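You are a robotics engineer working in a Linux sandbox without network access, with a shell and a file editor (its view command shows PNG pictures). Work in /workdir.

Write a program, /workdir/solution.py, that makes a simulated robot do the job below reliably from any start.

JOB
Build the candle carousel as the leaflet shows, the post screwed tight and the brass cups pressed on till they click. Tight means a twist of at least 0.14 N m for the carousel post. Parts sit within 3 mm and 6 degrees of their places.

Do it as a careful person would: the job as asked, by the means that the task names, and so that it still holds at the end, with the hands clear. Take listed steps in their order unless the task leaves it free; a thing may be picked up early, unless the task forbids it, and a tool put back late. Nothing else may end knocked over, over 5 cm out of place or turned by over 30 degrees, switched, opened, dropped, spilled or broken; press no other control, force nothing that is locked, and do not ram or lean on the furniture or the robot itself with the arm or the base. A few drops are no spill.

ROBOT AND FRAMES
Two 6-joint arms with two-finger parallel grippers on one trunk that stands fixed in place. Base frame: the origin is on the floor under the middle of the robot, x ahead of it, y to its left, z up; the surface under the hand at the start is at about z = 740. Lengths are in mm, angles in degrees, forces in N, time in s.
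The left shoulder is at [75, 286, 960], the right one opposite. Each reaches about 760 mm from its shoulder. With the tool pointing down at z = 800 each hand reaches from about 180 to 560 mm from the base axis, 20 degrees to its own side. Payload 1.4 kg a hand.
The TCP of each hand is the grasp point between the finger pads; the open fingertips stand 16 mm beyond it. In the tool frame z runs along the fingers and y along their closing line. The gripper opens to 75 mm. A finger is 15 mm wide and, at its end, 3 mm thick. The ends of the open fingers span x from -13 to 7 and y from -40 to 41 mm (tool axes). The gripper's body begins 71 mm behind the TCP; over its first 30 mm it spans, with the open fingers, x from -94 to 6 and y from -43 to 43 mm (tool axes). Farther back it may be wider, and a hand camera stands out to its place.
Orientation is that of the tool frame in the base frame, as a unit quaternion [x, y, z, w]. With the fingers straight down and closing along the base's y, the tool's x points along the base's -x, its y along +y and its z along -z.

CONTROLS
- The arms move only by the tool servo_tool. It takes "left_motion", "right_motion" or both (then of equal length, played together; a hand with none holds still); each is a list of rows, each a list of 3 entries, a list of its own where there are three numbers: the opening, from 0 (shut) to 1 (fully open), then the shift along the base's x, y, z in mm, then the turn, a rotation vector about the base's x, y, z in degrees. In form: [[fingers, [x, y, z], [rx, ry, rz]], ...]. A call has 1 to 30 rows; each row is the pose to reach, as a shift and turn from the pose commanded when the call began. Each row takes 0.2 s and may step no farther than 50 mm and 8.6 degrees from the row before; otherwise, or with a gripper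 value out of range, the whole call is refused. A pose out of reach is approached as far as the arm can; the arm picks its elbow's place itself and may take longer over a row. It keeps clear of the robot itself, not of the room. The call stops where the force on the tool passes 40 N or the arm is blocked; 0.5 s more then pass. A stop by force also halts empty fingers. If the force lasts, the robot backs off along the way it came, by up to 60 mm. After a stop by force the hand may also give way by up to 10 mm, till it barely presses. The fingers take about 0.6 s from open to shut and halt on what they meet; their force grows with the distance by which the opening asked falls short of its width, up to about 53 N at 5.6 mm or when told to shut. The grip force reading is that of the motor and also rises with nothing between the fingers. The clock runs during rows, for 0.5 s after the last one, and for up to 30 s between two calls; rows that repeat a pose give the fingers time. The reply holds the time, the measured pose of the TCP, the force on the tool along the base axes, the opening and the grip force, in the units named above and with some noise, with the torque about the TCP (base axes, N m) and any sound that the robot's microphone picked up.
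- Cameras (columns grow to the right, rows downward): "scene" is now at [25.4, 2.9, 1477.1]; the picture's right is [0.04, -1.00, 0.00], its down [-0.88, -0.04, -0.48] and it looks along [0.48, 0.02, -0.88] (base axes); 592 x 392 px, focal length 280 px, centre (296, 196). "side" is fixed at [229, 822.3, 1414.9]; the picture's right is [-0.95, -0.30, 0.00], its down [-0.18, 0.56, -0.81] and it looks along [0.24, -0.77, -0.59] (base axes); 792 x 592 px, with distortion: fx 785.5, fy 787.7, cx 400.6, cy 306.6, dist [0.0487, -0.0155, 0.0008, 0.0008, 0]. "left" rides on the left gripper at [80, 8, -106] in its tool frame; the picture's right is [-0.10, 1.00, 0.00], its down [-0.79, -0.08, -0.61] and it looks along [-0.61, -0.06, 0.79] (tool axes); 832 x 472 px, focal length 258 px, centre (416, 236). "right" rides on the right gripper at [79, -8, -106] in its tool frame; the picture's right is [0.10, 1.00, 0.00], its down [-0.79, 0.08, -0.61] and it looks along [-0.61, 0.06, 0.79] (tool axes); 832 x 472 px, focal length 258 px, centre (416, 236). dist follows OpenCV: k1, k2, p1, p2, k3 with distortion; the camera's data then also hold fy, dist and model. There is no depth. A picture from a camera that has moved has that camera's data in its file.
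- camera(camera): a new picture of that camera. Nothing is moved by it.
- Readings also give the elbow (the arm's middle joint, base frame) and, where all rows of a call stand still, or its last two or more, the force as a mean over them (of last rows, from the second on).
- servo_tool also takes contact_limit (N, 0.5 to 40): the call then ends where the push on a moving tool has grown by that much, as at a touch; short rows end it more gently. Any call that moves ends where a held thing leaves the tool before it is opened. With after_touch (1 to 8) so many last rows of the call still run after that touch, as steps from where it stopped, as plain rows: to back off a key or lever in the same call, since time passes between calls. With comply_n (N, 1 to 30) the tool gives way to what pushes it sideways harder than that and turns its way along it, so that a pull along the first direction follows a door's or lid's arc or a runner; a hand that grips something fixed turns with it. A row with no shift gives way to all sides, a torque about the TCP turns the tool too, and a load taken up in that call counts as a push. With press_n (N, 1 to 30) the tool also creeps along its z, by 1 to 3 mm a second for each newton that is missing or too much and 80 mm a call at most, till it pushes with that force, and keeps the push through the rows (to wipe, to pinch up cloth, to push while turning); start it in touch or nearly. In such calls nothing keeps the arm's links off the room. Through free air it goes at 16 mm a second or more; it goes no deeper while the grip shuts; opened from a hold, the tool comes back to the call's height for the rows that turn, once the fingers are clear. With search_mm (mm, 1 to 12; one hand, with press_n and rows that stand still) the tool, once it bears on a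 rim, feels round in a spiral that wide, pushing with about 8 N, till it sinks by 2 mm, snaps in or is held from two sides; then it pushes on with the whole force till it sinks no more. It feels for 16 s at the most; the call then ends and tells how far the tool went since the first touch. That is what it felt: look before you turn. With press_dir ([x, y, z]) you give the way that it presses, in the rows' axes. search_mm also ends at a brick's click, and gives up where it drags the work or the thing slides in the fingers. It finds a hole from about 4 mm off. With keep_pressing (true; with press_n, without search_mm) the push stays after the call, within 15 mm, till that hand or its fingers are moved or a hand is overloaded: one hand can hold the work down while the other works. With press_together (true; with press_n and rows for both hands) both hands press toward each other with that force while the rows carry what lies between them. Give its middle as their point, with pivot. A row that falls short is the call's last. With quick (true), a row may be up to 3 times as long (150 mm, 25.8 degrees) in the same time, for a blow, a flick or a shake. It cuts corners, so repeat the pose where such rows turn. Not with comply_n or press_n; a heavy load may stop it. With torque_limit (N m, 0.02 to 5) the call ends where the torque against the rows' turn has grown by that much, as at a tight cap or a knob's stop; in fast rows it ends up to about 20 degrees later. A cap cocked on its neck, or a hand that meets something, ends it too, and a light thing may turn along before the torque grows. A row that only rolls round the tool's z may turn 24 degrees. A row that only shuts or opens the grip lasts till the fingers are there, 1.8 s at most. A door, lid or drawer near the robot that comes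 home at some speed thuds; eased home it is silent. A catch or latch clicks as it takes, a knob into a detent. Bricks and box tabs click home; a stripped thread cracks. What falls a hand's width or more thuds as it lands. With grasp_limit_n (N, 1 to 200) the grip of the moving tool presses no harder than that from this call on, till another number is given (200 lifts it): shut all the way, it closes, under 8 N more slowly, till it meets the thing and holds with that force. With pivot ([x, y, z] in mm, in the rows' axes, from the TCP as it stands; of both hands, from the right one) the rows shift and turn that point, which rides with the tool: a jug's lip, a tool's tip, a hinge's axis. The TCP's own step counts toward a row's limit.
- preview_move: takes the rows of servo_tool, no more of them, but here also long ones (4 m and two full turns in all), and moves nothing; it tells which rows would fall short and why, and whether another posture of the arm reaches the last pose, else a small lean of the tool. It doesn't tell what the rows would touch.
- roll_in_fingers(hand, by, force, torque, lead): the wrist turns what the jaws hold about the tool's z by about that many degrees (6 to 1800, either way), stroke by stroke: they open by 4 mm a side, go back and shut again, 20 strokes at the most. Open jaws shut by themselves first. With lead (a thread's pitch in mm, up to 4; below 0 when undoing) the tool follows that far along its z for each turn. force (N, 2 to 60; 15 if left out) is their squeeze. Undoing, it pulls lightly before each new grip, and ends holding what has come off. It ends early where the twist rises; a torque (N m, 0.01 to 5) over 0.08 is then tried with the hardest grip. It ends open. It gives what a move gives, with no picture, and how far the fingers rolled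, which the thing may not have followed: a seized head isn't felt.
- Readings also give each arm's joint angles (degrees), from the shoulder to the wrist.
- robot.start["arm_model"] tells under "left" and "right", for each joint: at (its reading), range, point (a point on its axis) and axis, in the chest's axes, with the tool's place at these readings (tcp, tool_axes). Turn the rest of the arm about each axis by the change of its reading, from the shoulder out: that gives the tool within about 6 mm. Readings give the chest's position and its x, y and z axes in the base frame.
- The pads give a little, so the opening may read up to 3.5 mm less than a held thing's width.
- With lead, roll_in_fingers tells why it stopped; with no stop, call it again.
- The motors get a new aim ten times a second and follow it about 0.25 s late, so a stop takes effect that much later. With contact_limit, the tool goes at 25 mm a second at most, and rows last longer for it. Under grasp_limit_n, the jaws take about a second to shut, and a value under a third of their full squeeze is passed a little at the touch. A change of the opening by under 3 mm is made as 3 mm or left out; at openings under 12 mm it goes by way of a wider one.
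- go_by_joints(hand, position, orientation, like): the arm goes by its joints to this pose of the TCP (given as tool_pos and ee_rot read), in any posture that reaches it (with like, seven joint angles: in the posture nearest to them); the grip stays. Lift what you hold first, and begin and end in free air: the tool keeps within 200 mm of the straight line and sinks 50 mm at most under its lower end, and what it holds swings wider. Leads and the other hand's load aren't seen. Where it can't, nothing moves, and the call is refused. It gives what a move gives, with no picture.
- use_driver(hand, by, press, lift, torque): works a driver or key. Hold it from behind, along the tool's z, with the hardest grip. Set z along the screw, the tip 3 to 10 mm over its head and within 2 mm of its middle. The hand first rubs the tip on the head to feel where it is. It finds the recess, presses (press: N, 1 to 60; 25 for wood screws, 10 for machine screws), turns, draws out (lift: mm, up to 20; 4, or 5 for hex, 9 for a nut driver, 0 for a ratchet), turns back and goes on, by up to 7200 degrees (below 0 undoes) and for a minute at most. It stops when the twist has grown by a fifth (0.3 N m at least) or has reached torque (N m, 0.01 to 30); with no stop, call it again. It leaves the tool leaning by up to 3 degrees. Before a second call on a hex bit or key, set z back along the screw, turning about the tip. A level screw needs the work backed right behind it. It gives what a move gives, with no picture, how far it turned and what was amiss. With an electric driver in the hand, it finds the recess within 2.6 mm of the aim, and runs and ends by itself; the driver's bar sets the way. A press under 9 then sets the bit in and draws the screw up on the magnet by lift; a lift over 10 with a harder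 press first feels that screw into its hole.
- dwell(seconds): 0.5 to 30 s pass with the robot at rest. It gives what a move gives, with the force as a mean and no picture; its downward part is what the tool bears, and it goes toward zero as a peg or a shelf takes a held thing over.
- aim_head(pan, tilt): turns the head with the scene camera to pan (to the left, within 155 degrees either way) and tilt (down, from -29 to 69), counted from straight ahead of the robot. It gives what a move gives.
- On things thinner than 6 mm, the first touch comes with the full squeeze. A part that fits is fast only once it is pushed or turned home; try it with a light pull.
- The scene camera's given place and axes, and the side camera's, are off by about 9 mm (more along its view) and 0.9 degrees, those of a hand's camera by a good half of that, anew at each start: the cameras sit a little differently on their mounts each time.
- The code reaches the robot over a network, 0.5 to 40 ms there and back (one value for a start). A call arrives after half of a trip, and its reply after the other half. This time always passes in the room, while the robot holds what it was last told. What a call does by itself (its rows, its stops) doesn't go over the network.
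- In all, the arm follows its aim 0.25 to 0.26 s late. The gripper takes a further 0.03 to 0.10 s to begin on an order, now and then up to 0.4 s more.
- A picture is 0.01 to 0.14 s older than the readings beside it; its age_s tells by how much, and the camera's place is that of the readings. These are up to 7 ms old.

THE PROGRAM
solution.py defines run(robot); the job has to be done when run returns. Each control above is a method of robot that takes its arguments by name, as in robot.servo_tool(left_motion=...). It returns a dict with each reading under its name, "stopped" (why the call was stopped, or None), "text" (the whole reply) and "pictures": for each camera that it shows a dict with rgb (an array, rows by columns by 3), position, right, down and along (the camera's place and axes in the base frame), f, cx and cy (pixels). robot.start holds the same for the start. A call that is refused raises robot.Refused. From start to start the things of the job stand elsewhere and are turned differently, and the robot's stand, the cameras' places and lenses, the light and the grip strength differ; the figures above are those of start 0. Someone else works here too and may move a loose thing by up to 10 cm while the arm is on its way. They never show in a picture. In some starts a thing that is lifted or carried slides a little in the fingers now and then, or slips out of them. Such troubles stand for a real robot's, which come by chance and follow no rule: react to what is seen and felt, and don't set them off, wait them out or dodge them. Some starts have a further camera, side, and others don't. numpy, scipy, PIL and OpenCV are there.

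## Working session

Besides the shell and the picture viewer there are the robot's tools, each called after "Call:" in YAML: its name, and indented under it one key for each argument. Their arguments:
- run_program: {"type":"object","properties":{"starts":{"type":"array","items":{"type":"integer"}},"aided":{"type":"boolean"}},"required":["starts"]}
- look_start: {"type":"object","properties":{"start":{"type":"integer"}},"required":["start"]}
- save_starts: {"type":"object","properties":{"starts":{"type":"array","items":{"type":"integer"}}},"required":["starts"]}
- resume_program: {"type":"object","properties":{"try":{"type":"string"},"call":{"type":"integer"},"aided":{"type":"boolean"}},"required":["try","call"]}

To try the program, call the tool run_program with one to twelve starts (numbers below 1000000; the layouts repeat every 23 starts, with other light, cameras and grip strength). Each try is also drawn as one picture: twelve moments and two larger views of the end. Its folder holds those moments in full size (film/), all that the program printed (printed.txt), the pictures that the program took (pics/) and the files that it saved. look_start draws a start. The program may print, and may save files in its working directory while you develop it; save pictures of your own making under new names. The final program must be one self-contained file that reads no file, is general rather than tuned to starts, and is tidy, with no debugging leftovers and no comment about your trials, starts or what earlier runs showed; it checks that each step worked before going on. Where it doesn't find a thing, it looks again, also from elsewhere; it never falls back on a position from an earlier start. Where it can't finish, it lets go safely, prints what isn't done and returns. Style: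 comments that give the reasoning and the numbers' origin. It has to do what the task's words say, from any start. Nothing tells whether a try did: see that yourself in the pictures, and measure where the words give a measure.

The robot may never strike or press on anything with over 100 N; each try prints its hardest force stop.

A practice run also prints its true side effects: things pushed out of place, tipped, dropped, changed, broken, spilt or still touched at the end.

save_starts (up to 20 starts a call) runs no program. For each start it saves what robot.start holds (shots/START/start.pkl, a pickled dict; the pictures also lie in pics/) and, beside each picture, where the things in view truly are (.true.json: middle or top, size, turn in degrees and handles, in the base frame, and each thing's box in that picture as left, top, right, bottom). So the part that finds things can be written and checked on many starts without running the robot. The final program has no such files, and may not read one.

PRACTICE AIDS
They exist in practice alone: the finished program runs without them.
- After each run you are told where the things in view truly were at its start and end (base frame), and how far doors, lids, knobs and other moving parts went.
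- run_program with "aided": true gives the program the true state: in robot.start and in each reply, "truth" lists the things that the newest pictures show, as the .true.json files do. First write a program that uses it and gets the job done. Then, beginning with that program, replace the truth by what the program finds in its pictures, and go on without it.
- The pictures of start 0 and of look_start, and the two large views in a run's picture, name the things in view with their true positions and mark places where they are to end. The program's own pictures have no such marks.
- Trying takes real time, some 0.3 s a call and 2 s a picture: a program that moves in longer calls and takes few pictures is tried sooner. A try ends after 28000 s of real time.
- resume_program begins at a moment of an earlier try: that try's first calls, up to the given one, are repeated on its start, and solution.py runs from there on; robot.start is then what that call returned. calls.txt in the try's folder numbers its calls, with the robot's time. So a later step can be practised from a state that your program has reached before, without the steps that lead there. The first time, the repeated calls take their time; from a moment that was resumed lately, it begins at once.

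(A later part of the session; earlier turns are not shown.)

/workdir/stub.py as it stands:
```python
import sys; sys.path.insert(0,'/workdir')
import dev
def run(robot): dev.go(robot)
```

Call:
run_program:
  starts: [64,84,85,69,70,71,72,73,74,75]

```text
start 64: the program ran to its end; ended at 2433 s after 1527 calls; force stops 0; side effects: none; picture: runs/050_start64/film.png
truly, at the start (base frame, mm): carousel base middle [450.0, -5.0, 757.0], turned -90.0 degrees; red taper candle middle [500.0, -185.0, 785.0], turned -100.0 degrees; wax fir tree middle [563.0, -160.0, 768.0], turned -105.0 degrees; red taper candle middle [492.0, -230.0, 785.0], turned -100.0 degrees; wax fir tree middle [594.0, -257.0, 768.0], turned -121.0 degrees; red taper candle middle [484.0, -274.0, 785.0], turned -100.0 degrees; wax fir tree middle [294.0, -133.0, 768.0], turned -19.0 degrees; red taper candle middle [477.0, -318.0, 785.0], turned -100.0 degrees; wax fir tree middle [380.0, -202.0, 768.0], turned -103.0 degrees; rotor hub middle [266.0, 105.0, 755.0], turned 80.0 degrees; rotor vane middle [596.0, 1.0, 750.0], turned -103.0 degrees; rotor vane middle [661.0, 309.0, 750.0], turned -59.0 degrees; rotor vane middle [296.0, 285.0, 750.0], turned 179.0 degrees; rotor vane middle [403.0, 159.0, 750.0], turned -157.0 degrees; rotor vane middle [496.0, 201.0, 764.0], turned -90.0 degrees; rotor vane middle [552.0, 201.0, 764.0], turned -90.0 degrees
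truly, at the end (base frame, mm): carousel base middle [452.0, -4.0, 757.0], turned -88.0 degrees; red taper candle middle [454.0, -82.0, 811.0], turned -118.0 degrees; wax fir tree middle [488.0, 35.0, 783.0], turned 55.0 degrees; red taper candle middle [374.0, -6.0, 811.0], turned -70.0 degrees; wax fir tree middle [491.0, -41.0, 783.0], turned -94.0 degrees; red taper candle middle [530.0, -1.0, 811.0], turned -66.0 degrees; wax fir tree middle [415.0, -43.0, 783.0], turned -137.0 degrees; red taper candle middle [449.0, 74.0, 811.0], turned -135.0 degrees; wax fir tree middle [412.0, 33.0, 783.0], turned -29.0 degrees; rotor hub middle [451.0, -4.0, 903.0], turned -22.0 degrees; rotor vane middle [511.0, -28.0, 918.0], turned -22.0 degrees; rotor vane middle [392.0, 20.0, 918.0], turned 158.0 degrees; rotor vane middle [502.0, 35.0, 918.0], turned 38.0 degrees; rotor vane middle [443.0, 60.0, 918.0], turned 98.0 degrees; rotor vane middle [460.0, -68.0, 918.0], turned -82.0 degrees; rotor vane middle [401.0, -43.0, 918.0], turned -142.0 degrees
Trouble: a cup does not go into its seat
Trouble: a cup does not go into its seat
Trouble: a cup does not go into its seat
Trouble: a cup does not go into its seat
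The carousel is built.

start 84: the program ran to its end; ended at 1376 s after 843 calls; force stops 0; side effects: wk wick0 tipped; wk wick2 tipped; wk wick4 tipped; wk wick4 was pushed out of place; wk wick2 was pushed out of place; wk wick0 was pushed out of place; picture: runs/050_start84/film.png
truly, at the start (base frame, mm): carousel base middle [402.0, -39.0, 757.0], turned -90.0 degrees; red taper candle middle [438.0, -268.0, 785.0], turned -83.0 degrees; wax fir tree middle [219.0, -129.0, 768.0], turned -82.0 degrees; red taper candle middle [444.0, -313.0, 785.0], turned -83.0 degrees; wax fir tree middle [555.0, -267.0, 768.0], turned -63.0 degrees; red taper candle middle [450.0, -358.0, 785.0], turned -83.0 degrees; wax fir tree middle [255.0, -406.0, 768.0], turned -21.0 degrees; red taper candle middle [456.0, -402.0, 785.0], turned -83.0 degrees; wax fir tree middle [634.0, -339.0, 768.0], turned -50.0 degrees; rotor hub middle [200.0, 57.0, 755.0], turned 6.0 degrees; rotor vane middle [293.0, 106.0, 750.0], turned 169.0 degrees; rotor vane middle [440.0, 246.0, 764.0], turned 90.0 degrees; rotor vane middle [590.0, 252.0, 750.0], turned 152.0 degrees; rotor vane middle [384.0, 128.0, 764.0], turned -90.0 degrees; rotor vane middle [321.0, 204.0, 750.0], turned -102.0 degrees; rotor vane middle [523.0, 160.0, 762.0], turned 58.0 degrees
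truly, at the end (base frame, mm): carousel base middle [252.0, -290.0, 757.0], turned -177.0 degrees; red taper candle middle [438.0, -268.0, 785.0], turned -83.0 degrees; wax fir tree middle [459.0, 419.0, 752.0], turned -103.0 degrees; red taper candle middle [444.0, -313.0, 785.0], turned -83.0 degrees; wax fir tree middle [444.0, 480.0, 761.0], turned -44.0 degrees; red taper candle middle [450.0, -358.0, 785.0], turned -83.0 degrees; wax fir tree middle [417.0, 401.0, 752.0], turned 100.0 degrees; red taper candle middle [456.0, -402.0, 785.0], turned -83.0 degrees; wax fir tree middle [451.0, 459.0, 752.0], turned 155.0 degrees; rotor hub middle [200.0, 57.0, 755.0], turned 6.0 degrees; rotor vane middle [293.0, 106.0, 750.0], turned 169.0 degrees; rotor vane middle [331.0, 391.0, 765.0], turned 34.0 degrees; rotor vane middle [641.0, 370.0, 746.0], turned 138.0 degrees; rotor vane middle [202.0, 371.0, 764.0], turned -145.0 degrees; rotor vane middle [318.0, 200.0, 750.0], turned -100.0 degrees; rotor vane middle [479.0, 389.0, 746.0], turned 8.0 degrees
Trouble: a cup does not go into its seat
Trouble: the base is not where it was
Trouble: the base is not in sight
Trouble: the base is not in sight
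Trouble: the base is not in sight
Trouble: the base is not in sight
Trouble: the base is not in sight
Trouble: the base is not in sight
Trouble: the base is not in sight
Trouble: the base is not in sight
Trouble: the base is not in sight
Not done: 2 x cup, 4 x candle, 1 x hub, 6 x vane

start 85: the program ran to its end; ended at 2544 s after 1576 calls; force stops 0; side effects: none; picture: runs/050_start85/film.png
truly, at the start (base frame, mm): carousel base middle [450.0, -105.0, 757.0], turned -90.0 degrees; red taper candle middle [536.0, -285.0, 785.0], turned -95.0 degrees; wax fir tree middle [248.0, -248.0, 768.0], turned -3.0 degrees; red taper candle middle [532.0, -329.0, 785.0], turned -95.0 degrees; wax fir tree middle [261.0, -135.0, 768.0], turned 0.0 degrees; red taper candle middle [528.0, -374.0, 785.0], turned -95.0 degrees; wax fir tree middle [462.0, -366.0, 768.0], turned -173.0 degrees; red taper candle middle [524.0, -419.0, 785.0], turned -95.0 degrees; wax fir tree middle [413.0, -261.0, 768.0], turned 133.0 degrees; rotor hub middle [450.0, 69.0, 755.0], turned -80.0 degrees; rotor vane middle [590.0, -50.0, 750.0], turned 102.0 degrees; rotor vane middle [559.0, 226.0, 764.0], turned 91.0 degrees; rotor vane middle [615.0, 227.0, 764.0], turned 91.0 degrees; rotor vane middle [287.0, 45.0, 750.0], turned -29.0 degrees; rotor vane middle [358.0, 207.0, 750.0], turned -4.0 degrees; rotor vane middle [621.0, 67.0, 750.0], turned -97.0 degrees
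truly, at the end (base frame, mm): carousel base middle [451.0, -105.0, 757.0], turned -89.0 degrees; red taper candle middle [529.0, -104.0, 811.0], turned -6.0 degrees; wax fir tree middle [489.0, -143.0, 783.0], turned -169.0 degrees; red taper candle middle [373.0, -106.0, 811.0], turned 6.0 degrees; wax fir tree middle [413.0, -144.0, 783.0], turned -144.0 degrees; red taper candle middle [449.0, -27.0, 811.0], turned -2.0 degrees; wax fir tree middle [488.0, -66.0, 783.0], turned 25.0 degrees; red taper candle middle [452.0, -183.0, 811.0], turned -22.0 degrees; wax fir tree middle [412.0, -67.0, 783.0], turned -142.0 degrees; rotor hub middle [451.0, -105.0, 903.0], turned -176.0 degrees; rotor vane middle [423.0, -163.0, 918.0], turned -116.0 degrees; rotor vane middle [415.0, -52.0, 918.0], turned 124.0 degrees; rotor vane middle [479.0, -47.0, 918.0], turned 64.0 degrees; rotor vane middle [387.0, -109.0, 918.0], turned -176.0 degrees; rotor vane middle [515.0, -101.0, 918.0], turned 4.0 degrees; rotor vane middle [487.0, -158.0, 918.0], turned -56.0 degrees
Trouble: a cup does not go into its seat
Trouble: a cup does not go into its seat
Trouble: a cup does not go into its seat
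The carousel is built.

start 69: the program ran to its end; ended at 3593 s after 2304 calls; force stops 0; side effects: none; picture: runs/050_start69/film.png
truly, at the start (base frame, mm): carousel base middle [450.0, -5.0, 757.0], turned -90.0 degrees; red taper candle middle [557.0, -210.0, 785.0], turned -109.0 degrees; wax fir tree middle [638.0, -260.0, 768.0], turned -90.0 degrees; red taper candle middle [543.0, -253.0, 785.0], turned -109.0 degrees; wax fir tree middle [297.0, -108.0, 768.0], turned -113.0 degrees; red taper candle middle [528.0, -295.0, 785.0], turned -109.0 degrees; wax fir tree middle [343.0, -280.0, 768.0], turned -18.0 degrees; red taper candle middle [513.0, -338.0, 785.0], turned -109.0 degrees; wax fir tree middle [286.0, -190.0, 768.0], turned 25.0 degrees; rotor hub middle [422.0, 332.0, 755.0], turned -119.0 degrees; rotor vane middle [468.0, 157.0, 746.0], turned -61.0 degrees; rotor vane middle [612.0, 233.0, 750.0], turned 79.0 degrees; rotor vane middle [264.0, 71.0, 750.0], turned 62.0 degrees; rotor vane middle [290.0, 250.0, 750.0], turned 170.0 degrees; rotor vane middle [623.0, 94.0, 750.0], turned -125.0 degrees; rotor vane middle [577.0, 379.0, 750.0], turned 65.0 degrees
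truly, at the end (base frame, mm): carousel base middle [451.0, -5.0, 757.0], turned -89.0 degrees; red taper candle middle [452.0, -83.0, 811.0], turned -124.0 degrees; wax fir tree middle [488.0, 34.0, 783.0], turned 153.0 degrees; red taper candle middle [373.0, -7.0, 811.0], turned -68.0 degrees; wax fir tree middle [413.0, -44.0, 783.0], turned 135.0 degrees; red taper candle middle [529.0, -4.0, 811.0], turned -76.0 degrees; wax fir tree middle [490.0, -42.0, 783.0], turned -113.0 degrees; red taper candle middle [450.0, 73.0, 811.0], turned -136.0 degrees; wax fir tree middle [413.0, 32.0, 783.0], turned 39.0 degrees; rotor hub middle [451.0, -5.0, 903.0], turned 156.0 degrees; rotor vane middle [503.0, 33.0, 918.0], turned 36.0 degrees; rotor vane middle [445.0, 59.0, 918.0], turned 96.0 degrees; rotor vane middle [510.0, -31.0, 918.0], turned -24.0 degrees; rotor vane middle [458.0, -69.0, 918.0], turned -84.0 degrees; rotor vane middle [393.0, 21.0, 918.0], turned 156.0 degrees; rotor vane middle [400.0, -43.0, 918.0], turned -144.0 degrees
Trouble: a cup is not where it was
Trouble: a cup does not go into its seat
Trouble: a cup does not go into its seat
Trouble: a cup does not go into its seat
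Trouble: a cup does not go into its seat
Trouble: a cup does not go into its seat
Trouble: a cup does not go into its seat
Trouble: a cup does not go into its seat
Trouble: the hub is not where it was
Trouble: the hub is not where it was
Trouble: something keeps the fingers from a vane
The carousel is built.

start 70: the program ran to its end; ended at 3586 s after 2253 calls; force stops 0; side effects: wk wick2 tipped; wk wick0 was pushed out of place; wk wick2 was pushed out of place; cr vane rack was pushed out of place; picture: runs/050_start70/film.png
truly, at the start (base frame, mm): carousel base middle [450.0, -5.0, 757.0], turned -90.0 degrees; red taper candle middle [540.0, -201.0, 785.0], turned -89.0 degrees; wax fir tree middle [286.0, -150.0, 768.0], turned 39.0 degrees; red taper candle middle [541.0, -246.0, 785.0], turned -89.0 degrees; wax fir tree middle [409.0, -147.0, 768.0], turned 135.0 degrees; red taper candle middle [542.0, -291.0, 785.0], turned -89.0 degrees; wax fir tree middle [404.0, -200.0, 768.0], turned -164.0 degrees; red taper candle middle [542.0, -336.0, 785.0], turned -89.0 degrees; wax fir tree middle [364.0, -296.0, 768.0], turned 32.0 degrees; rotor hub middle [282.0, 90.0, 755.0], turned -90.0 degrees; rotor vane middle [592.0, 93.0, 750.0], turned 82.0 degrees; rotor vane middle [274.0, 194.0, 750.0], turned 113.0 degrees; rotor vane middle [588.0, 351.0, 750.0], turned -95.0 degrees; rotor vane middle [434.0, 178.0, 764.0], turned -90.0 degrees; rotor vane middle [490.0, 178.0, 764.0], turned -90.0 degrees; rotor vane middle [362.0, 268.0, 750.0], turned 75.0 degrees
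truly, at the end (base frame, mm): carousel base middle [532.0, 249.0, 782.0], turned 131.0 degrees; red taper candle middle [540.0, -201.0, 785.0], turned -89.0 degrees; wax fir tree middle [477.0, 253.0, 806.0], turned 106.0 degrees; red taper candle middle [541.0, -246.0, 785.0], turned -89.0 degrees; wax fir tree middle [599.0, 252.0, 754.0], turned 126.0 degrees; red taper candle middle [542.0, -291.0, 785.0], turned -89.0 degrees; wax fir tree middle [549.0, 157.0, 754.0], turned -175.0 degrees; red taper candle middle [542.0, -336.0, 785.0], turned -89.0 degrees; wax fir tree middle [590.0, 156.0, 753.0], turned -72.0 degrees; rotor hub middle [362.0, -38.0, 755.0], turned 158.0 degrees; rotor vane middle [643.0, 86.0, 750.0], turned 37.0 degrees; rotor vane middle [272.0, 194.0, 750.0], turned 113.0 degrees; rotor vane middle [605.0, 356.0, 751.0], turned -79.0 degrees; rotor vane middle [424.0, 440.0, 765.0], turned 171.0 degrees; rotor vane middle [417.0, 383.0, 764.0], turned 173.0 degrees; rotor vane middle [349.0, 282.0, 746.0], turned 96.0 degrees
Trouble: a cup does not go into its seat
Trouble: a cup does not go into its seat
Trouble: a cup does not go into its seat
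Trouble: a cup does not go into its seat
Trouble: a cup does not go into its seat
Trouble: a cup does not go into its seat
Trouble: a cup does not go into its seat
Trouble: a cup does not go into its seat
Trouble: the base is not where it was
Trouble: the base is not in sight
Trouble: a cup slipped out of the left hand
a tree has left its seat
a tree has left its seat
a tree has left its seat
a tree has left its seat
Trouble: no loose tree is in sight
Trouble: no loose tree is in sight
Trouble: no loose tree is in sight
Trouble: no loose tree is in sight
Trouble: no loose tree is in sight
Trouble: no loose tree is in sight
Trouble: no loose tree is in sight
Trouble: no loose tree is in sight
Not done: 3 x tree, 3 x cup, 4 x candle, 1 x hub, 6 x vane

start 71: the program ran to its end; ended at 3231 s after 1839 calls; force stops 0; side effects: wk jar3 tipped; wk jar3 was pushed out of place; picture: runs/050_start71/film.png
truly, at the start (base frame, mm): carousel base middle [454.0, -101.0, 757.0], turned -92.0 degrees; red taper candle middle [457.0, -302.0, 785.0], turned -85.0 degrees; wax fir tree middle [271.0, -118.0, 768.0], turned -72.0 degrees; red taper candle middle [461.0, -346.0, 785.0], turned -85.0 degrees; wax fir tree middle [375.0, -370.0, 768.0], turned 89.0 degrees; red taper candle middle [464.0, -391.0, 785.0], turned -85.0 degrees; wax fir tree middle [557.0, -341.0, 768.0], turned -178.0 degrees; red taper candle middle [468.0, -436.0, 785.0], turned -85.0 degrees; wax fir tree middle [303.0, -237.0, 768.0], turned -75.0 degrees; rotor hub middle [425.0, 55.0, 755.0], turned 94.0 degrees; rotor vane middle [617.0, 46.0, 750.0], turned 167.0 degrees; rotor vane middle [324.0, 166.0, 750.0], turned 23.0 degrees; rotor vane middle [695.0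, 284.0, 750.0], turned -3.0 degrees; rotor vane middle [424.0, 241.0, 750.0], turned 167.0 degrees; rotor vane middle [278.0, 24.0, 750.0], turned 161.0 degrees; rotor vane middle [644.0, 196.0, 750.0], turned -27.0 degrees
truly, at the end (base frame, mm): carousel base middle [454.0, -101.0, 757.0], turned -91.0 degrees; red taper candle middle [532.0, -102.0, 811.0], turned -13.0 degrees; wax fir tree middle [415.0, -138.0, 783.0], turned 145.0 degrees; red taper candle middle [376.0, -100.0, 811.0], turned -75.0 degrees; wax fir tree middle [491.0, -140.0, 783.0], turned 50.0 degrees; red taper candle middle [453.0, -179.0, 811.0], turned -28.0 degrees; wax fir tree middle [493.0, -64.0, 783.0], turned 35.0 degrees; red taper candle middle [455.0, -23.0, 811.0], turned 0.0 degrees; wax fir tree middle [416.0, -62.0, 783.0], turned 1.0 degrees; rotor hub middle [454.0, -101.0, 903.0], turned -63.0 degrees; rotor vane middle [488.0, -47.0, 918.0], turned 57.0 degrees; rotor vane middle [420.0, -155.0, 918.0], turned -123.0 degrees; rotor vane middle [591.0, 343.0, 750.0], turned 11.0 degrees; rotor vane middle [484.0, -158.0, 918.0], turned -63.0 degrees; rotor vane middle [390.0, -98.0, 918.0], turned 177.0 degrees; rotor vane middle [424.0, -44.0, 918.0], turned 117.0 degrees
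Trouble: a cup does not go into its seat
Trouble: a cup does not go into its seat
Trouble: a cup does not go into its seat
Trouble: no clear way for the left arm
Trouble: something keeps the fingers from a vane
Trouble: no hand can bring a vane to its seat
Trouble: no hand can bring a vane to its seat
Trouble: no hand can bring a vane to its seat
Trouble: something keeps the fingers from a vane
Trouble: something keeps the fingers from a vane
Trouble: no hand can bring a vane to its seat
Trouble: no hand can bring a vane to its seat
Trouble: no hand can bring a vane to its seat
Trouble: no hand can bring a vane to its seat
Trouble: no hand can bring a vane to its seat
Trouble: no hand can bring a vane to its seat
Trouble: no hand can bring a vane to its seat
Not done: 1 x vane

start 72: the program ran to its end; ended at 2201 s after 1509 calls; force stops 0; side effects: none; picture: runs/050_start72/film.png
truly, at the start (base frame, mm): carousel base middle [384.0, -41.0, 757.0], turned -90.0 degrees; red taper candle middle [467.0, -265.0, 785.0], turned -88.0 degrees; wax fir tree middle [224.0, -106.0, 768.0], turned -147.0 degrees; red taper candle middle [469.0, -310.0, 785.0], turned -88.0 degrees; wax fir tree middle [536.0, -315.0, 768.0], turned -125.0 degrees; red taper candle middle [471.0, -355.0, 785.0], turned -88.0 degrees; wax fir tree middle [328.0, -180.0, 768.0], turned 99.0 degrees; red taper candle middle [472.0, -400.0, 785.0], turned -88.0 degrees; wax fir tree middle [368.0, -295.0, 768.0], turned 103.0 degrees; rotor hub middle [298.0, 212.0, 755.0], turned -80.0 degrees; rotor vane middle [424.0, 291.0, 750.0], turned -41.0 degrees; rotor vane middle [203.0, -41.0, 750.0], turned 158.0 degrees; rotor vane middle [546.0, 97.0, 750.0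], turned 80.0 degrees; rotor vane middle [384.0, 128.0, 764.0], turned -90.0 degrees; rotor vane middle [440.0, 128.0, 764.0], turned -90.0 degrees; rotor vane middle [562.0, 265.0, 750.0], turned -157.0 degrees
truly, at the end (base frame, mm): carousel base middle [385.0, -40.0, 757.0], turned -88.0 degrees; red taper candle middle [467.0, -265.0, 785.0], turned -88.0 degrees; wax fir tree middle [347.0, -80.0, 783.0], turned 69.0 degrees; red taper candle middle [469.0, -310.0, 785.0], turned -88.0 degrees; wax fir tree middle [422.0, -1.0, 783.0], turned -90.0 degrees; red taper candle middle [471.0, -355.0, 785.0], turned -88.0 degrees; wax fir tree middle [345.0, -3.0, 783.0], turned 153.0 degrees; red taper candle middle [472.0, -400.0, 785.0], turned -88.0 degrees; wax fir tree middle [424.0, -77.0, 783.0], turned 95.0 degrees; rotor hub middle [298.0, 212.0, 755.0], turned -80.0 degrees; rotor vane middle [424.0, 291.0, 750.0], turned -41.0 degrees; rotor vane middle [203.0, -41.0, 750.0], turned 158.0 degrees; rotor vane middle [546.0, 97.0, 750.0], turned 80.0 degrees; rotor vane middle [384.0, 128.0, 764.0], turned -90.0 degrees; rotor vane middle [440.0, 128.0, 764.0], turned -90.0 degrees; rotor vane middle [562.0, 265.0, 750.0], turned -157.0 degrees
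Trouble: a cup is not where it was
Trouble: a cup does not go into its seat
Trouble: a cup does not go into its seat
Trouble: a cup does not go into its seat
Trouble: a cup does not go into its seat
Trouble: a cup does not go into its seat
Trouble: a cup does not go into its seat
Trouble: a cup does not go into its seat
Trouble: a cup slipped out of the left hand
Trouble: a cup does not go into its seat
Not done: 4 x cup, 4 x candle, 1 x hub, 6 x vane

start 73: the program ran to its end; ended at 2839 s after 1880 calls; force stops 0; side effects: none; picture: runs/050_start73/film.png
truly, at the start (base frame, mm): carousel base middle [477.0, 55.0, 757.0], turned -89.0 degrees; red taper candle middle [569.0, -169.0, 785.0], turned -99.0 degrees; wax fir tree middle [632.0, -119.0, 768.0], turned -90.0 degrees; red taper candle middle [562.0, -214.0, 785.0], turned -99.0 degrees; wax fir tree middle [352.0, 234.0, 768.0], turned -172.0 degrees; red taper candle middle [554.0, -258.0, 785.0], turned -99.0 degrees; wax fir tree middle [402.0, -311.0, 768.0], turned 13.0 degrees; red taper candle middle [547.0, -302.0, 785.0], turned -99.0 degrees; wax fir tree middle [367.0, -258.0, 768.0], turned -16.0 degrees; rotor hub middle [290.0, -105.0, 755.0], turned -168.0 degrees; rotor vane middle [571.0, 435.0, 750.0], turned 104.0 degrees; rotor vane middle [465.0, 379.0, 750.0], turned -3.0 degrees; rotor vane middle [329.0, 347.0, 750.0], turned 132.0 degrees; rotor vane middle [301.0, 15.0, 750.0], turned -85.0 degrees; rotor vane middle [490.0, 228.0, 764.0], turned -90.0 degrees; rotor vane middle [582.0, 222.0, 750.0], turned -20.0 degrees
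truly, at the end (base frame, mm): carousel base middle [448.0, 59.0, 757.0], turned -86.0 degrees; red taper candle middle [454.0, -19.0, 811.0], turned -127.0 degrees; wax fir tree middle [407.0, 94.0, 783.0], turned 47.0 degrees; red taper candle middle [525.0, 65.0, 811.0], turned -54.0 degrees; wax fir tree middle [413.0, 18.0, 783.0], turned 121.0 degrees; red taper candle middle [442.0, 137.0, 811.0], turned -26.0 degrees; wax fir tree middle [488.0, 24.0, 783.0], turned -68.0 degrees; red taper candle middle [370.0, 53.0, 811.0], turned -85.0 degrees; wax fir tree middle [482.0, 100.0, 783.0], turned 75.0 degrees; rotor hub middle [448.0, 59.0, 903.0], turned -22.0 degrees; rotor vane middle [397.0, 20.0, 918.0], turned -142.0 degrees; rotor vane middle [507.0, 34.0, 918.0], turned -22.0 degrees; rotor vane middle [439.0, 122.0, 918.0], turned 98.0 degrees; rotor vane middle [388.0, 84.0, 918.0], turned 158.0 degrees; rotor vane middle [498.0, 98.0, 918.0], turned 38.0 degrees; rotor vane middle [456.0, -5.0, 918.0], turned -82.0 degrees
Trouble: a cup does not go into its seat
Trouble: a cup does not go into its seat
Trouble: a cup does not go into its seat
Trouble: a cup does not go into its seat
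Trouble: a cup does not go into its seat
The carousel is built.

start 74: the program ran to its end; ended at 2987 s after 1919 calls; force stops 0; side effects: none; picture: runs/050_start74/film.png
truly, at the start (base frame, mm): carousel base middle [463.0, 3.0, 757.0], turned -89.0 degrees; red taper candle middle [496.0, -201.0, 785.0], turned -68.0 degrees; wax fir tree middle [272.0, -127.0, 768.0], turned -94.0 degrees; red taper candle middle [513.0, -243.0, 785.0], turned -68.0 degrees; wax fir tree middle [362.0, -264.0, 768.0], turned -39.0 degrees; red taper candle middle [530.0, -284.0, 785.0], turned -68.0 degrees; wax fir tree middle [286.0, -286.0, 768.0], turned 10.0 degrees; red taper candle middle [547.0, -326.0, 785.0], turned -68.0 degrees; wax fir tree middle [309.0, -372.0, 768.0], turned 146.0 degrees; rotor hub middle [276.0, 172.0, 755.0], turned 167.0 degrees; rotor vane middle [417.0, 315.0, 764.0], turned 100.0 degrees; rotor vane middle [301.0, 283.0, 750.0], turned -27.0 degrees; rotor vane middle [647.0, 301.0, 750.0], turned -171.0 degrees; rotor vane middle [454.0, 160.0, 750.0], turned 161.0 degrees; rotor vane middle [262.0, -41.0, 750.0], turned 117.0 degrees; rotor vane middle [575.0, 180.0, 750.0], turned 59.0 degrees
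truly, at the end (base frame, mm): carousel base middle [432.0, 3.0, 757.0], turned -87.0 degrees; red taper candle middle [429.0, 82.0, 811.0], turned 37.0 degrees; wax fir tree middle [392.0, 40.0, 783.0], turned 97.0 degrees; red taper candle middle [510.0, 7.0, 811.0], turned -51.0 degrees; wax fir tree middle [395.0, -37.0, 783.0], turned -132.0 degrees; red taper candle middle [354.0, 0.0, 811.0], turned 37.0 degrees; wax fir tree middle [472.0, -33.0, 783.0], turned -105.0 degrees; red taper candle middle [436.0, -75.0, 811.0], turned -8.0 degrees; wax fir tree middle [469.0, 43.0, 783.0], turned 132.0 degrees; rotor hub middle [432.0, 4.0, 903.0], turned 56.0 degrees; rotor vane middle [396.0, -49.0, 918.0], turned -124.0 degrees; rotor vane middle [460.0, -54.0, 918.0], turned -64.0 degrees; rotor vane middle [368.0, 8.0, 918.0], turned 176.0 degrees; rotor vane middle [496.0, -1.0, 918.0], turned -4.0 degrees; rotor vane middle [468.0, 57.0, 918.0], turned 56.0 degrees; rotor vane middle [404.0, 61.0, 918.0], turned 116.0 degrees
Trouble: a tree is not where it was
Trouble: a cup does not go into its seat
Trouble: a cup does not go into its seat
Trouble: a cup does not go into its seat
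Trouble: a cup does not go into its seat
Trouble: a cup does not go into its seat
The carousel is built.

start 75: the program ran to its end; ended at 2515 s after 1676 calls; force stops 0; side effects: none; picture: runs/050_start75/film.png
truly, at the start (base frame, mm): carousel base middle [472.0, -97.0, 757.0], turned -88.0 degrees; red taper candle middle [525.0, -304.0, 785.0], turned -81.0 degrees; wax fir tree middle [259.0, -337.0, 768.0], turned -147.0 degrees; red taper candle middle [532.0, -348.0, 785.0], turned -81.0 degrees; wax fir tree middle [612.0, -160.0, 768.0], turned 168.0 degrees; red taper candle middle [539.0, -392.0, 785.0], turned -81.0 degrees; wax fir tree middle [257.0, -108.0, 768.0], turned 118.0 degrees; red taper candle middle [546.0, -437.0, 785.0], turned -81.0 degrees; wax fir tree middle [355.0, -431.0, 768.0], turned -79.0 degrees; rotor hub middle [280.0, 9.0, 755.0], turned -58.0 degrees; rotor vane middle [627.0, 270.0, 750.0], turned 68.0 degrees; rotor vane middle [490.0, 196.0, 764.0], turned 90.0 degrees; rotor vane middle [560.0, 234.0, 750.0], turned 73.0 degrees; rotor vane middle [425.0, 66.0, 750.0], turned -15.0 degrees; rotor vane middle [264.0, 153.0, 750.0], turned 41.0 degrees; rotor vane middle [641.0, 48.0, 750.0], turned -93.0 degrees
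truly, at the end (base frame, mm): carousel base middle [434.0, -99.0, 757.0], turned -84.0 degrees; red taper candle middle [441.0, -177.0, 811.0], turned -62.0 degrees; wax fir tree middle [399.0, -141.0, 783.0], turned -166.0 degrees; red taper candle middle [356.0, -107.0, 811.0], turned 4.0 degrees; wax fir tree middle [475.0, -134.0, 783.0], turned 92.0 degrees; red taper candle middle [511.0, -91.0, 811.0], turned 28.0 degrees; wax fir tree middle [468.0, -58.0, 783.0], turned 159.0 degrees; red taper candle middle [426.0, -22.0, 811.0], turned -10.0 degrees; wax fir tree middle [391.0, -65.0, 783.0], turned 35.0 degrees; rotor hub middle [434.0, -99.0, 903.0], turned 168.0 degrees; rotor vane middle [414.0, -38.0, 918.0], turned 108.0 degrees; rotor vane middle [496.0, -113.0, 918.0], turned -12.0 degrees; rotor vane middle [477.0, -52.0, 918.0], turned 48.0 degrees; rotor vane middle [391.0, -147.0, 918.0], turned -132.0 degrees; rotor vane middle [371.0, -86.0, 918.0], turned 168.0 degrees; rotor vane middle [453.0, -160.0, 918.0], turned -72.0 degrees
Trouble: a cup does not go into its seat
Trouble: a cup does not go into its seat
Trouble: a cup does not go into its seat
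Trouble: a cup does not go into its seat
Trouble: a vane slipped out of the left hand
The carousel is built.
```

```bash
cd /workdir && diff -r src_046 src_049; ls runs/050_start72 runs/050_start72/pics | head -30; head -c 1500 runs/050_start72/calls.txt
```

```text
diff -r src_046/b_shapes.py src_049/b_shapes.py
133,136c133,136
< TREE = Shape("green", [lathe((7, 0), (8, 1), (8, 8.5)),
<                        lathe((14.3, 8.5), (14.3, 15.7), (9.3, 25.7)),
<                        lathe((11.7, 25.7), (11.7, 30.6), (5.9, 38.1)),
<                        lathe((8.1, 38.1), (8.1, 39.6), (0.8, 54.2))])
---
> TREE = Shape("green", [lathe((6.8, 0), (7.8, 1), (7.8, 10.8)),
>                        lathe((14.2, 10.8), (14.2, 19), (9, 28)),
>                        lathe((11.8, 28), (11.8, 31.8), (5.6, 41)),
>                        lathe((8.3, 41), (8.3, 42.7), (0.7, 56))])
diff -r src_046/g_world.py src_049/g_world.py
87c87
<         "tree": (None, [shift([*hole, 15]) for hole in HOLES], 7, 3, -0.2),
---
>         "tree": (None, [shift([*hole, 15]) for hole in HOLES], 5.6, 2.2, -0.4),
116a117,120
> 
>     @property
>     def in_rack(self):
>         return self.kind.in_rack(self.pose)
diff -r src_046/h_plan.py src_049/h_plan.py
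89,91c89,91
<           "tree": round_grasps(14.7, 28.5) + rolled_grasps(28, 23.4, (-12, 0, 12))
<           + [Grasp(38 * Z, np.eye(4), pitch, 16, 8, 2, np.inf) for pitch in (-58, -54, 63, 67)]
<           + lying_grasps(14, 28.5, (-25, 0, 25)) + lying_grasps(29, 23.4, (-25, 0, 25)),
---
>           "tree": round_grasps(16.5, 28.5) + rolled_grasps(30, 23.4, (-12, 0, 12))
>           + [Grasp(40.5 * Z, np.eye(4), pitch, 16, 8, 2, np.inf) for pitch in (-58, -54, 63, 67)]
>           + lying_grasps(16, 28.5, (-25, 0, 25)) + lying_grasps(31, 23.4, (-25, 0, 25)),
diff -r src_046/j_handle.py src_049/j_handle.py
94,99c94,105
<         arm.settle(lifted(part.pose @ tool, 14), (1.5, 1.5, 4))
<         check_free(lifted(part.pose @ tool, 14), 9)
<         if not arm.lean(gap(part.pose @ tool, arm.pose)[:3], rows=5, contact_limit=20):
<             arm.settle(part.pose @ tool, (1.2, 1.2, 1.5))
<         check_free(part.pose @ tool, 6)
<         arm.grip(0, 15 if grasp.loose else 30)
---
>         # The hand lines up at the height that it has: after a move up, friction would bend
>         # the last stretch down.
>         goal = part.pose @ tool
>         before_it = lifted(goal, np.clip((arm.pose - goal)[2, 3] / way_out(goal)[2], 9, 16))
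>         arm.settle(before_it, (1.5, 1.5, 4))
>         check_free(before_it, 9)
>         if not arm.lean(gap(goal, arm.pose)[:3], rows=5, contact_limit=20):
>             arm.settle(goal, (1.2, 1.2, 1.5))
>         check_free(goal, 6)
>         # A firm grip would cant a vane's tenon in the rack and wedge it there.
>         firmly, racked = 15 if grasp.loose else 30, part.shape is VANE and part.in_rack
>         arm.grip(0, 4 if racked else firmly)
107a114,115
>         if racked:
>             arm.grip(0, firmly)
113c121
<         if not leg.part.kind.in_rack(leg.part.pose):
---
>         if not leg.part.in_rack:
runs/050_start72:
calls.txt
film
film.png
pics
printed.txt
solution.py

runs/050_start72/pics:
000_left.json
000_left.png
000_right.json
000_right.png
000_scene.json
000_scene.png
000_side.json
000_side.png
003_left.json
003_left.png
006_left.json
006_left.png
008_left.json
008_left.png
011_left.json
011_left.png
013_left.json
013_left.png
016_left.json
016_left.png
018_left.json
1 2.4 s servo_tool
2 3.8 s servo_tool
3 3.8 s camera
4 6.6 s servo_tool
5 6.6 s camera
6 9.6 s servo_tool
7 9.6 s camera
8 12.1 s servo_tool
9 12.1 s camera
10 14.5 s servo_tool
11 14.5 s camera
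12 17.9 s servo_tool
13 17.9 s camera
14 22.5 s servo_tool
15 22.5 s camera
16 26.7 s servo_tool
17 26.7 s camera
18 29.3 s servo_tool
19 29.3 s camera
20 32.5 s servo_tool
21 32.5 s camera
22 35.3 s servo_tool
23 35.3 s camera
24 38.9 s servo_tool
25 39.0 s camera
26 44.1 s servo_tool
27 46.1 s servo_tool
28 46.1 s camera
29 48.9 s servo_tool
30 48.9 s camera
31 52.1 s servo_tool
32 52.1 s camera
33 54.5 s servo_tool
34 54.5 s camera
35 56.9 s servo_tool
36 56.9 s camera
37 60.3 s servo_tool
38 60.4 s camera
39 65.0 s servo_tool
40 65.0 s camera
41 68.7 s servo_tool
42 68.7 s camera
43 72.1 s servo_tool
44 72.2 s camera
45 75.8 s servo_tool
46 75.8 s camera
47 78.8 s servo_tool
48 78.8 s camera
49 82.5 s servo_tool
50 82.6 s camera
51 116.4 s servo_tool
52 116.4 s camera
53 117.6 s servo_tool
54 119.7 s servo_tool
55 119.7 s camera
56 121.3 s servo_tool
57 122.8 s servo_tool
58 124.1 s servo_tool
59 127.9 s servo_tool
60 128.0 s camera
61 129.3 s servo_tool
62 129.3 s camera
63 130.8 s servo_tool
64 130.8 s camera
65 132.6 s servo_tool
66 133.8 s servo_tool
67 134.9 s servo_tool
68 134.9 s camera
69 135.8 s servo_tool
70 136.7 s servo_tool
71 138.2 s servo_tool
72 138.3 s camera
73 142.8 s servo_tool
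74 142.9 s camera
75 144.7 s servo_tool
76 144.8 s camera
77 145.9 s servo_tool
78 1
```

View /workdir/runs/050_start72/film.png

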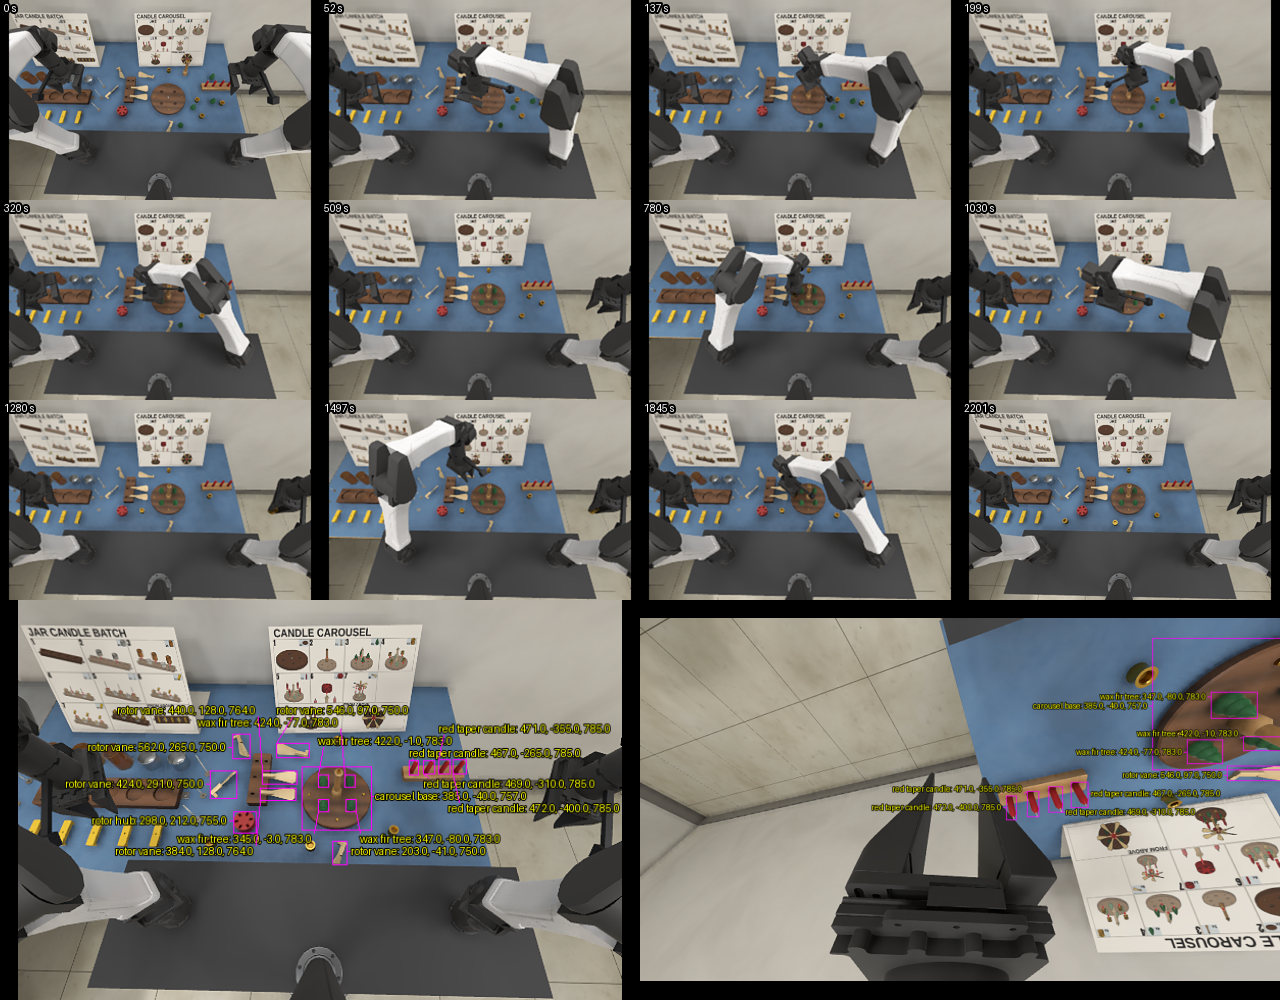

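```bash
cd /workdir && cp stub.py solution.py && echo "len(s.built('cup'))>=2 or (s.__dict__.setdefault('cc',[]).append(1) if s.due()=='cup' else 0) or len(s.__dict__.get('cc',[]))>3" > stop.txt && grep cup runs/046_start79/trace.txt | cut -c1-400; grep cup runs/046_start60/trace.txt | cut -c1-400
```

```text
347 cup l 4 =2.1 6s w23.3 1.3,4.1,42.3' -1.8,4.4,38.5' 1.7,-1.8,16.1' [ -1.5,1.1,3.0 -2.0,0.8,2.4' ] P6 25 -6.6,1.1,-5.3 chk [ 0.5  0.5 -0. ] 0.94
373 cup l 5 =2.3 2s w23.3 -3.0,0.3,40.9' -4.5,1.8,39.2' 1.4,0.1,15.4' [ 0.1,1.6,7.2 -0.1,0.6,7.1 -0.4,-0.2,7.4 -0.2,0.4,7.2' -0.6,0.1,7.3 0.1,2.6,7.4 -0.6,0.7,7.2 -0.3,0.5,7.3' -0.4,-0.2,7.3 0.2,1.7,7.4 -0.2,0.1,7.4 ] -0.2,0.1,7.4 0.4,1.3,8.1 -2.4,1.1,19.6' 1.1,-1.1,18.6' [ 0.6,0.3,7.5 0.5,0.2,7.4 -0.1,-1.6,7.7 0.3,-0.5,7.4' 0.2,-0.0,7.5 0.7,1.1,7.3 -0.1,-0.8,7.2 0.3,-0.5,7.4' 0.3,0.0,7.8 0.4,1.0,
435 cup r 5 =2.3 1s w23.5 0.1,-0.4,41.9' -5.1,-2.3,32.0' 1.3,2.6,22.1' [ 0.5,-0.7,4.7 0.9,-1.0,3.9 0.2,-0.6,1.5 -0.5,-1.6,2.0' ] P5 22 -3.5,-5.5,-4.1 chk [ 0.5 -0.5  0.1] 0.92
466 cup l 5 =2.6 0s w23.7 0.3,-1.0,40.6' -4.2,-4.2,39.1' 0.7,0.2,14.4' [ 0.3,1.6,5.4 -0.0,1.2,4.0 0.0,1.6,2.8 -0.2,2.2,2.1' ] P5 22 -3.9,2.2,-4.3 chk [0.6 0.  0.7] 0.85
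330 cup r 4 =2.2 6s w23.1 -0.5,-1.2,43.4' -0.5,-3.1,41.8' 2.0,-1.4,15.8' [ 0.3,-1.9,5.5 -1.1,-0.9,3.2 -1.3,-0.8,3.4' ] P3 14 -3.1,-1.7,-0.9 chk [ 0.4  0.7 -0.3] 0.80
354 cup r 4 =2.4 2s w23.8 4.3,-1.2,37.7' 3.5,-3.3,38.9' -1.1,-0.1,19.1' [ 0.8,-1.2,5.1 0.9,-1.1,2.7 -0.2,-1.2,2.5' ] P5 23 -1.8,-3.9,-2.1 chk [ 0.8 -1.6  0.9] 0.90
381 cup r 7 >4.9 4s w23.8
398 cup l 4 =2.2 1s w23.5 -3.1,-1.2,39.1' -3.1,-1.2,37.6' 1.8,-1.4,17.2' [ -1.7,0.4,5.4 -1.3,0.5,5.2 -1.7,-0.6,5.3 -1.2,1.0,5.3' -2.0,0.1,4.9 -1.0,1.8,3.7 -1.8,0.3,2.8 -1.5,0.5,3.4' ] P4 21 -2.9,2.0,-0.0 chk [ 0.8 -0.9  0.5] 0.81
430 cup r 22 >8.9 2s w23.3
450 cup l 5 =2.4 1s w23.8 -0.6,1.4,41.2' -0.4,-2.6,41.2' -1.4,2.1,14.4' [ -1.1,1.5,4.0 -0.4,1.4,1.7 -0.2,1.2,1.8' ] P4 20 -3.3,4.4,-2.0 chk [ 0.6 -0.1  0.6] 0.89
```

Call:
run_program:
  starts: [72,85]

```text
start 72: the program ran to its end; ended at 662 s after 414 calls; force stops 0; side effects: none; picture: runs/051_start72/film.png
truly, at the start (base frame, mm): carousel base middle [384.0, -41.0, 757.0], turned -90.0 degrees; red taper candle middle [467.0, -265.0, 785.0], turned -88.0 degrees; wax fir tree middle [224.0, -106.0, 768.0], turned -147.0 degrees; red taper candle middle [469.0, -310.0, 785.0], turned -88.0 degrees; wax fir tree middle [536.0, -315.0, 768.0], turned -125.0 degrees; red taper candle middle [471.0, -355.0, 785.0], turned -88.0 degrees; wax fir tree middle [328.0, -180.0, 768.0], turned 99.0 degrees; red taper candle middle [472.0, -400.0, 785.0], turned -88.0 degrees; wax fir tree middle [368.0, -295.0, 768.0], turned 103.0 degrees; rotor hub middle [298.0, 212.0, 755.0], turned -80.0 degrees; rotor vane middle [424.0, 291.0, 750.0], turned -41.0 degrees; rotor vane middle [203.0, -41.0, 750.0], turned 158.0 degrees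; rotor vane middle [546.0, 97.0, 750.0], turned 80.0 degrees; rotor vane middle [384.0, 128.0, 764.0], turned -90.0 degrees; rotor vane middle [440.0, 128.0, 764.0], turned -90.0 degrees; rotor vane middle [562.0, 265.0, 750.0], turned -157.0 degrees
truly, at the end (base frame, mm): carousel base middle [385.0, -40.0, 757.0], turned -88.0 degrees; red taper candle middle [467.0, -265.0, 785.0], turned -88.0 degrees; wax fir tree middle [348.0, -79.0, 783.0], turned 75.0 degrees; red taper candle middle [469.0, -310.0, 785.0], turned -88.0 degrees; wax fir tree middle [422.0, -2.0, 783.0], turned -92.0 degrees; red taper candle middle [471.0, -355.0, 785.0], turned -88.0 degrees; wax fir tree middle [345.0, -3.0, 783.0], turned 153.0 degrees; red taper candle middle [472.0, -400.0, 785.0], turned -88.0 degrees; wax fir tree middle [424.0, -78.0, 783.0], turned 95.0 degrees; rotor hub middle [298.0, 212.0, 755.0], turned -80.0 degrees; rotor vane middle [424.0, 291.0, 750.0], turned -41.0 degrees; rotor vane middle [203.0, -41.0, 750.0], turned 158.0 degrees; rotor vane middle [546.0, 97.0, 750.0], turned 80.0 degrees; rotor vane middle [384.0, 128.0, 764.0], turned -90.0 degrees; rotor vane middle [440.0, 128.0, 764.0], turned -90.0 degrees; rotor vane middle [562.0, 265.0, 750.0], turned -157.0 degrees
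Trouble: a cup does not go into its seat
stopped [1, 4, 1, 0, 0, 0]

start 85: the program ran to its end; ended at 759 s after 470 calls; force stops 0; side effects: none; picture: runs/051_start85/film.png
truly, at the start (base frame, mm): carousel base middle [450.0, -105.0, 757.0], turned -90.0 degrees; red taper candle middle [536.0, -285.0, 785.0], turned -95.0 degrees; wax fir tree middle [248.0, -248.0, 768.0], turned -3.0 degrees; red taper candle middle [532.0, -329.0, 785.0], turned -95.0 degrees; wax fir tree middle [261.0, -135.0, 768.0], turned 0.0 degrees; red taper candle middle [528.0, -374.0, 785.0], turned -95.0 degrees; wax fir tree middle [462.0, -366.0, 768.0], turned -173.0 degrees; red taper candle middle [524.0, -419.0, 785.0], turned -95.0 degrees; wax fir tree middle [413.0, -261.0, 768.0], turned 133.0 degrees; rotor hub middle [450.0, 69.0, 755.0], turned -80.0 degrees; rotor vane middle [590.0, -50.0, 750.0], turned 102.0 degrees; rotor vane middle [559.0, 226.0, 764.0], turned 91.0 degrees; rotor vane middle [615.0, 227.0, 764.0], turned 91.0 degrees; rotor vane middle [287.0, 45.0, 750.0], turned -29.0 degrees; rotor vane middle [358.0, 207.0, 750.0], turned -4.0 degrees; rotor vane middle [621.0, 67.0, 750.0], turned -97.0 degrees
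truly, at the end (base frame, mm): carousel base middle [451.0, -105.0, 757.0], turned -88.0 degrees; red taper candle middle [536.0, -285.0, 785.0], turned -95.0 degrees; wax fir tree middle [414.0, -145.0, 783.0], turned -159.0 degrees; red taper candle middle [532.0, -329.0, 785.0], turned -95.0 degrees; wax fir tree middle [490.0, -141.0, 783.0], turned -60.0 degrees; red taper candle middle [528.0, -374.0, 785.0], turned -95.0 degrees; wax fir tree middle [487.0, -65.0, 783.0], turned 20.0 degrees; red taper candle middle [524.0, -419.0, 785.0], turned -95.0 degrees; wax fir tree middle [411.0, -69.0, 783.0], turned -157.0 degrees; rotor hub middle [450.0, 69.0, 755.0], turned -80.0 degrees; rotor vane middle [590.0, -50.0, 750.0], turned 102.0 degrees; rotor vane middle [559.0, 226.0, 764.0], turned 91.0 degrees; rotor vane middle [615.0, 227.0, 764.0], turned 91.0 degrees; rotor vane middle [287.0, 45.0, 750.0], turned -29.0 degrees; rotor vane middle [358.0, 207.0, 750.0], turned -4.0 degrees; rotor vane middle [621.0, 67.0, 750.0], turned -97.0 degrees
Trouble: a tree is not where it was
Trouble: a cup does not go into its seat
stopped [1, 4, 1, 0, 0, 0]
```

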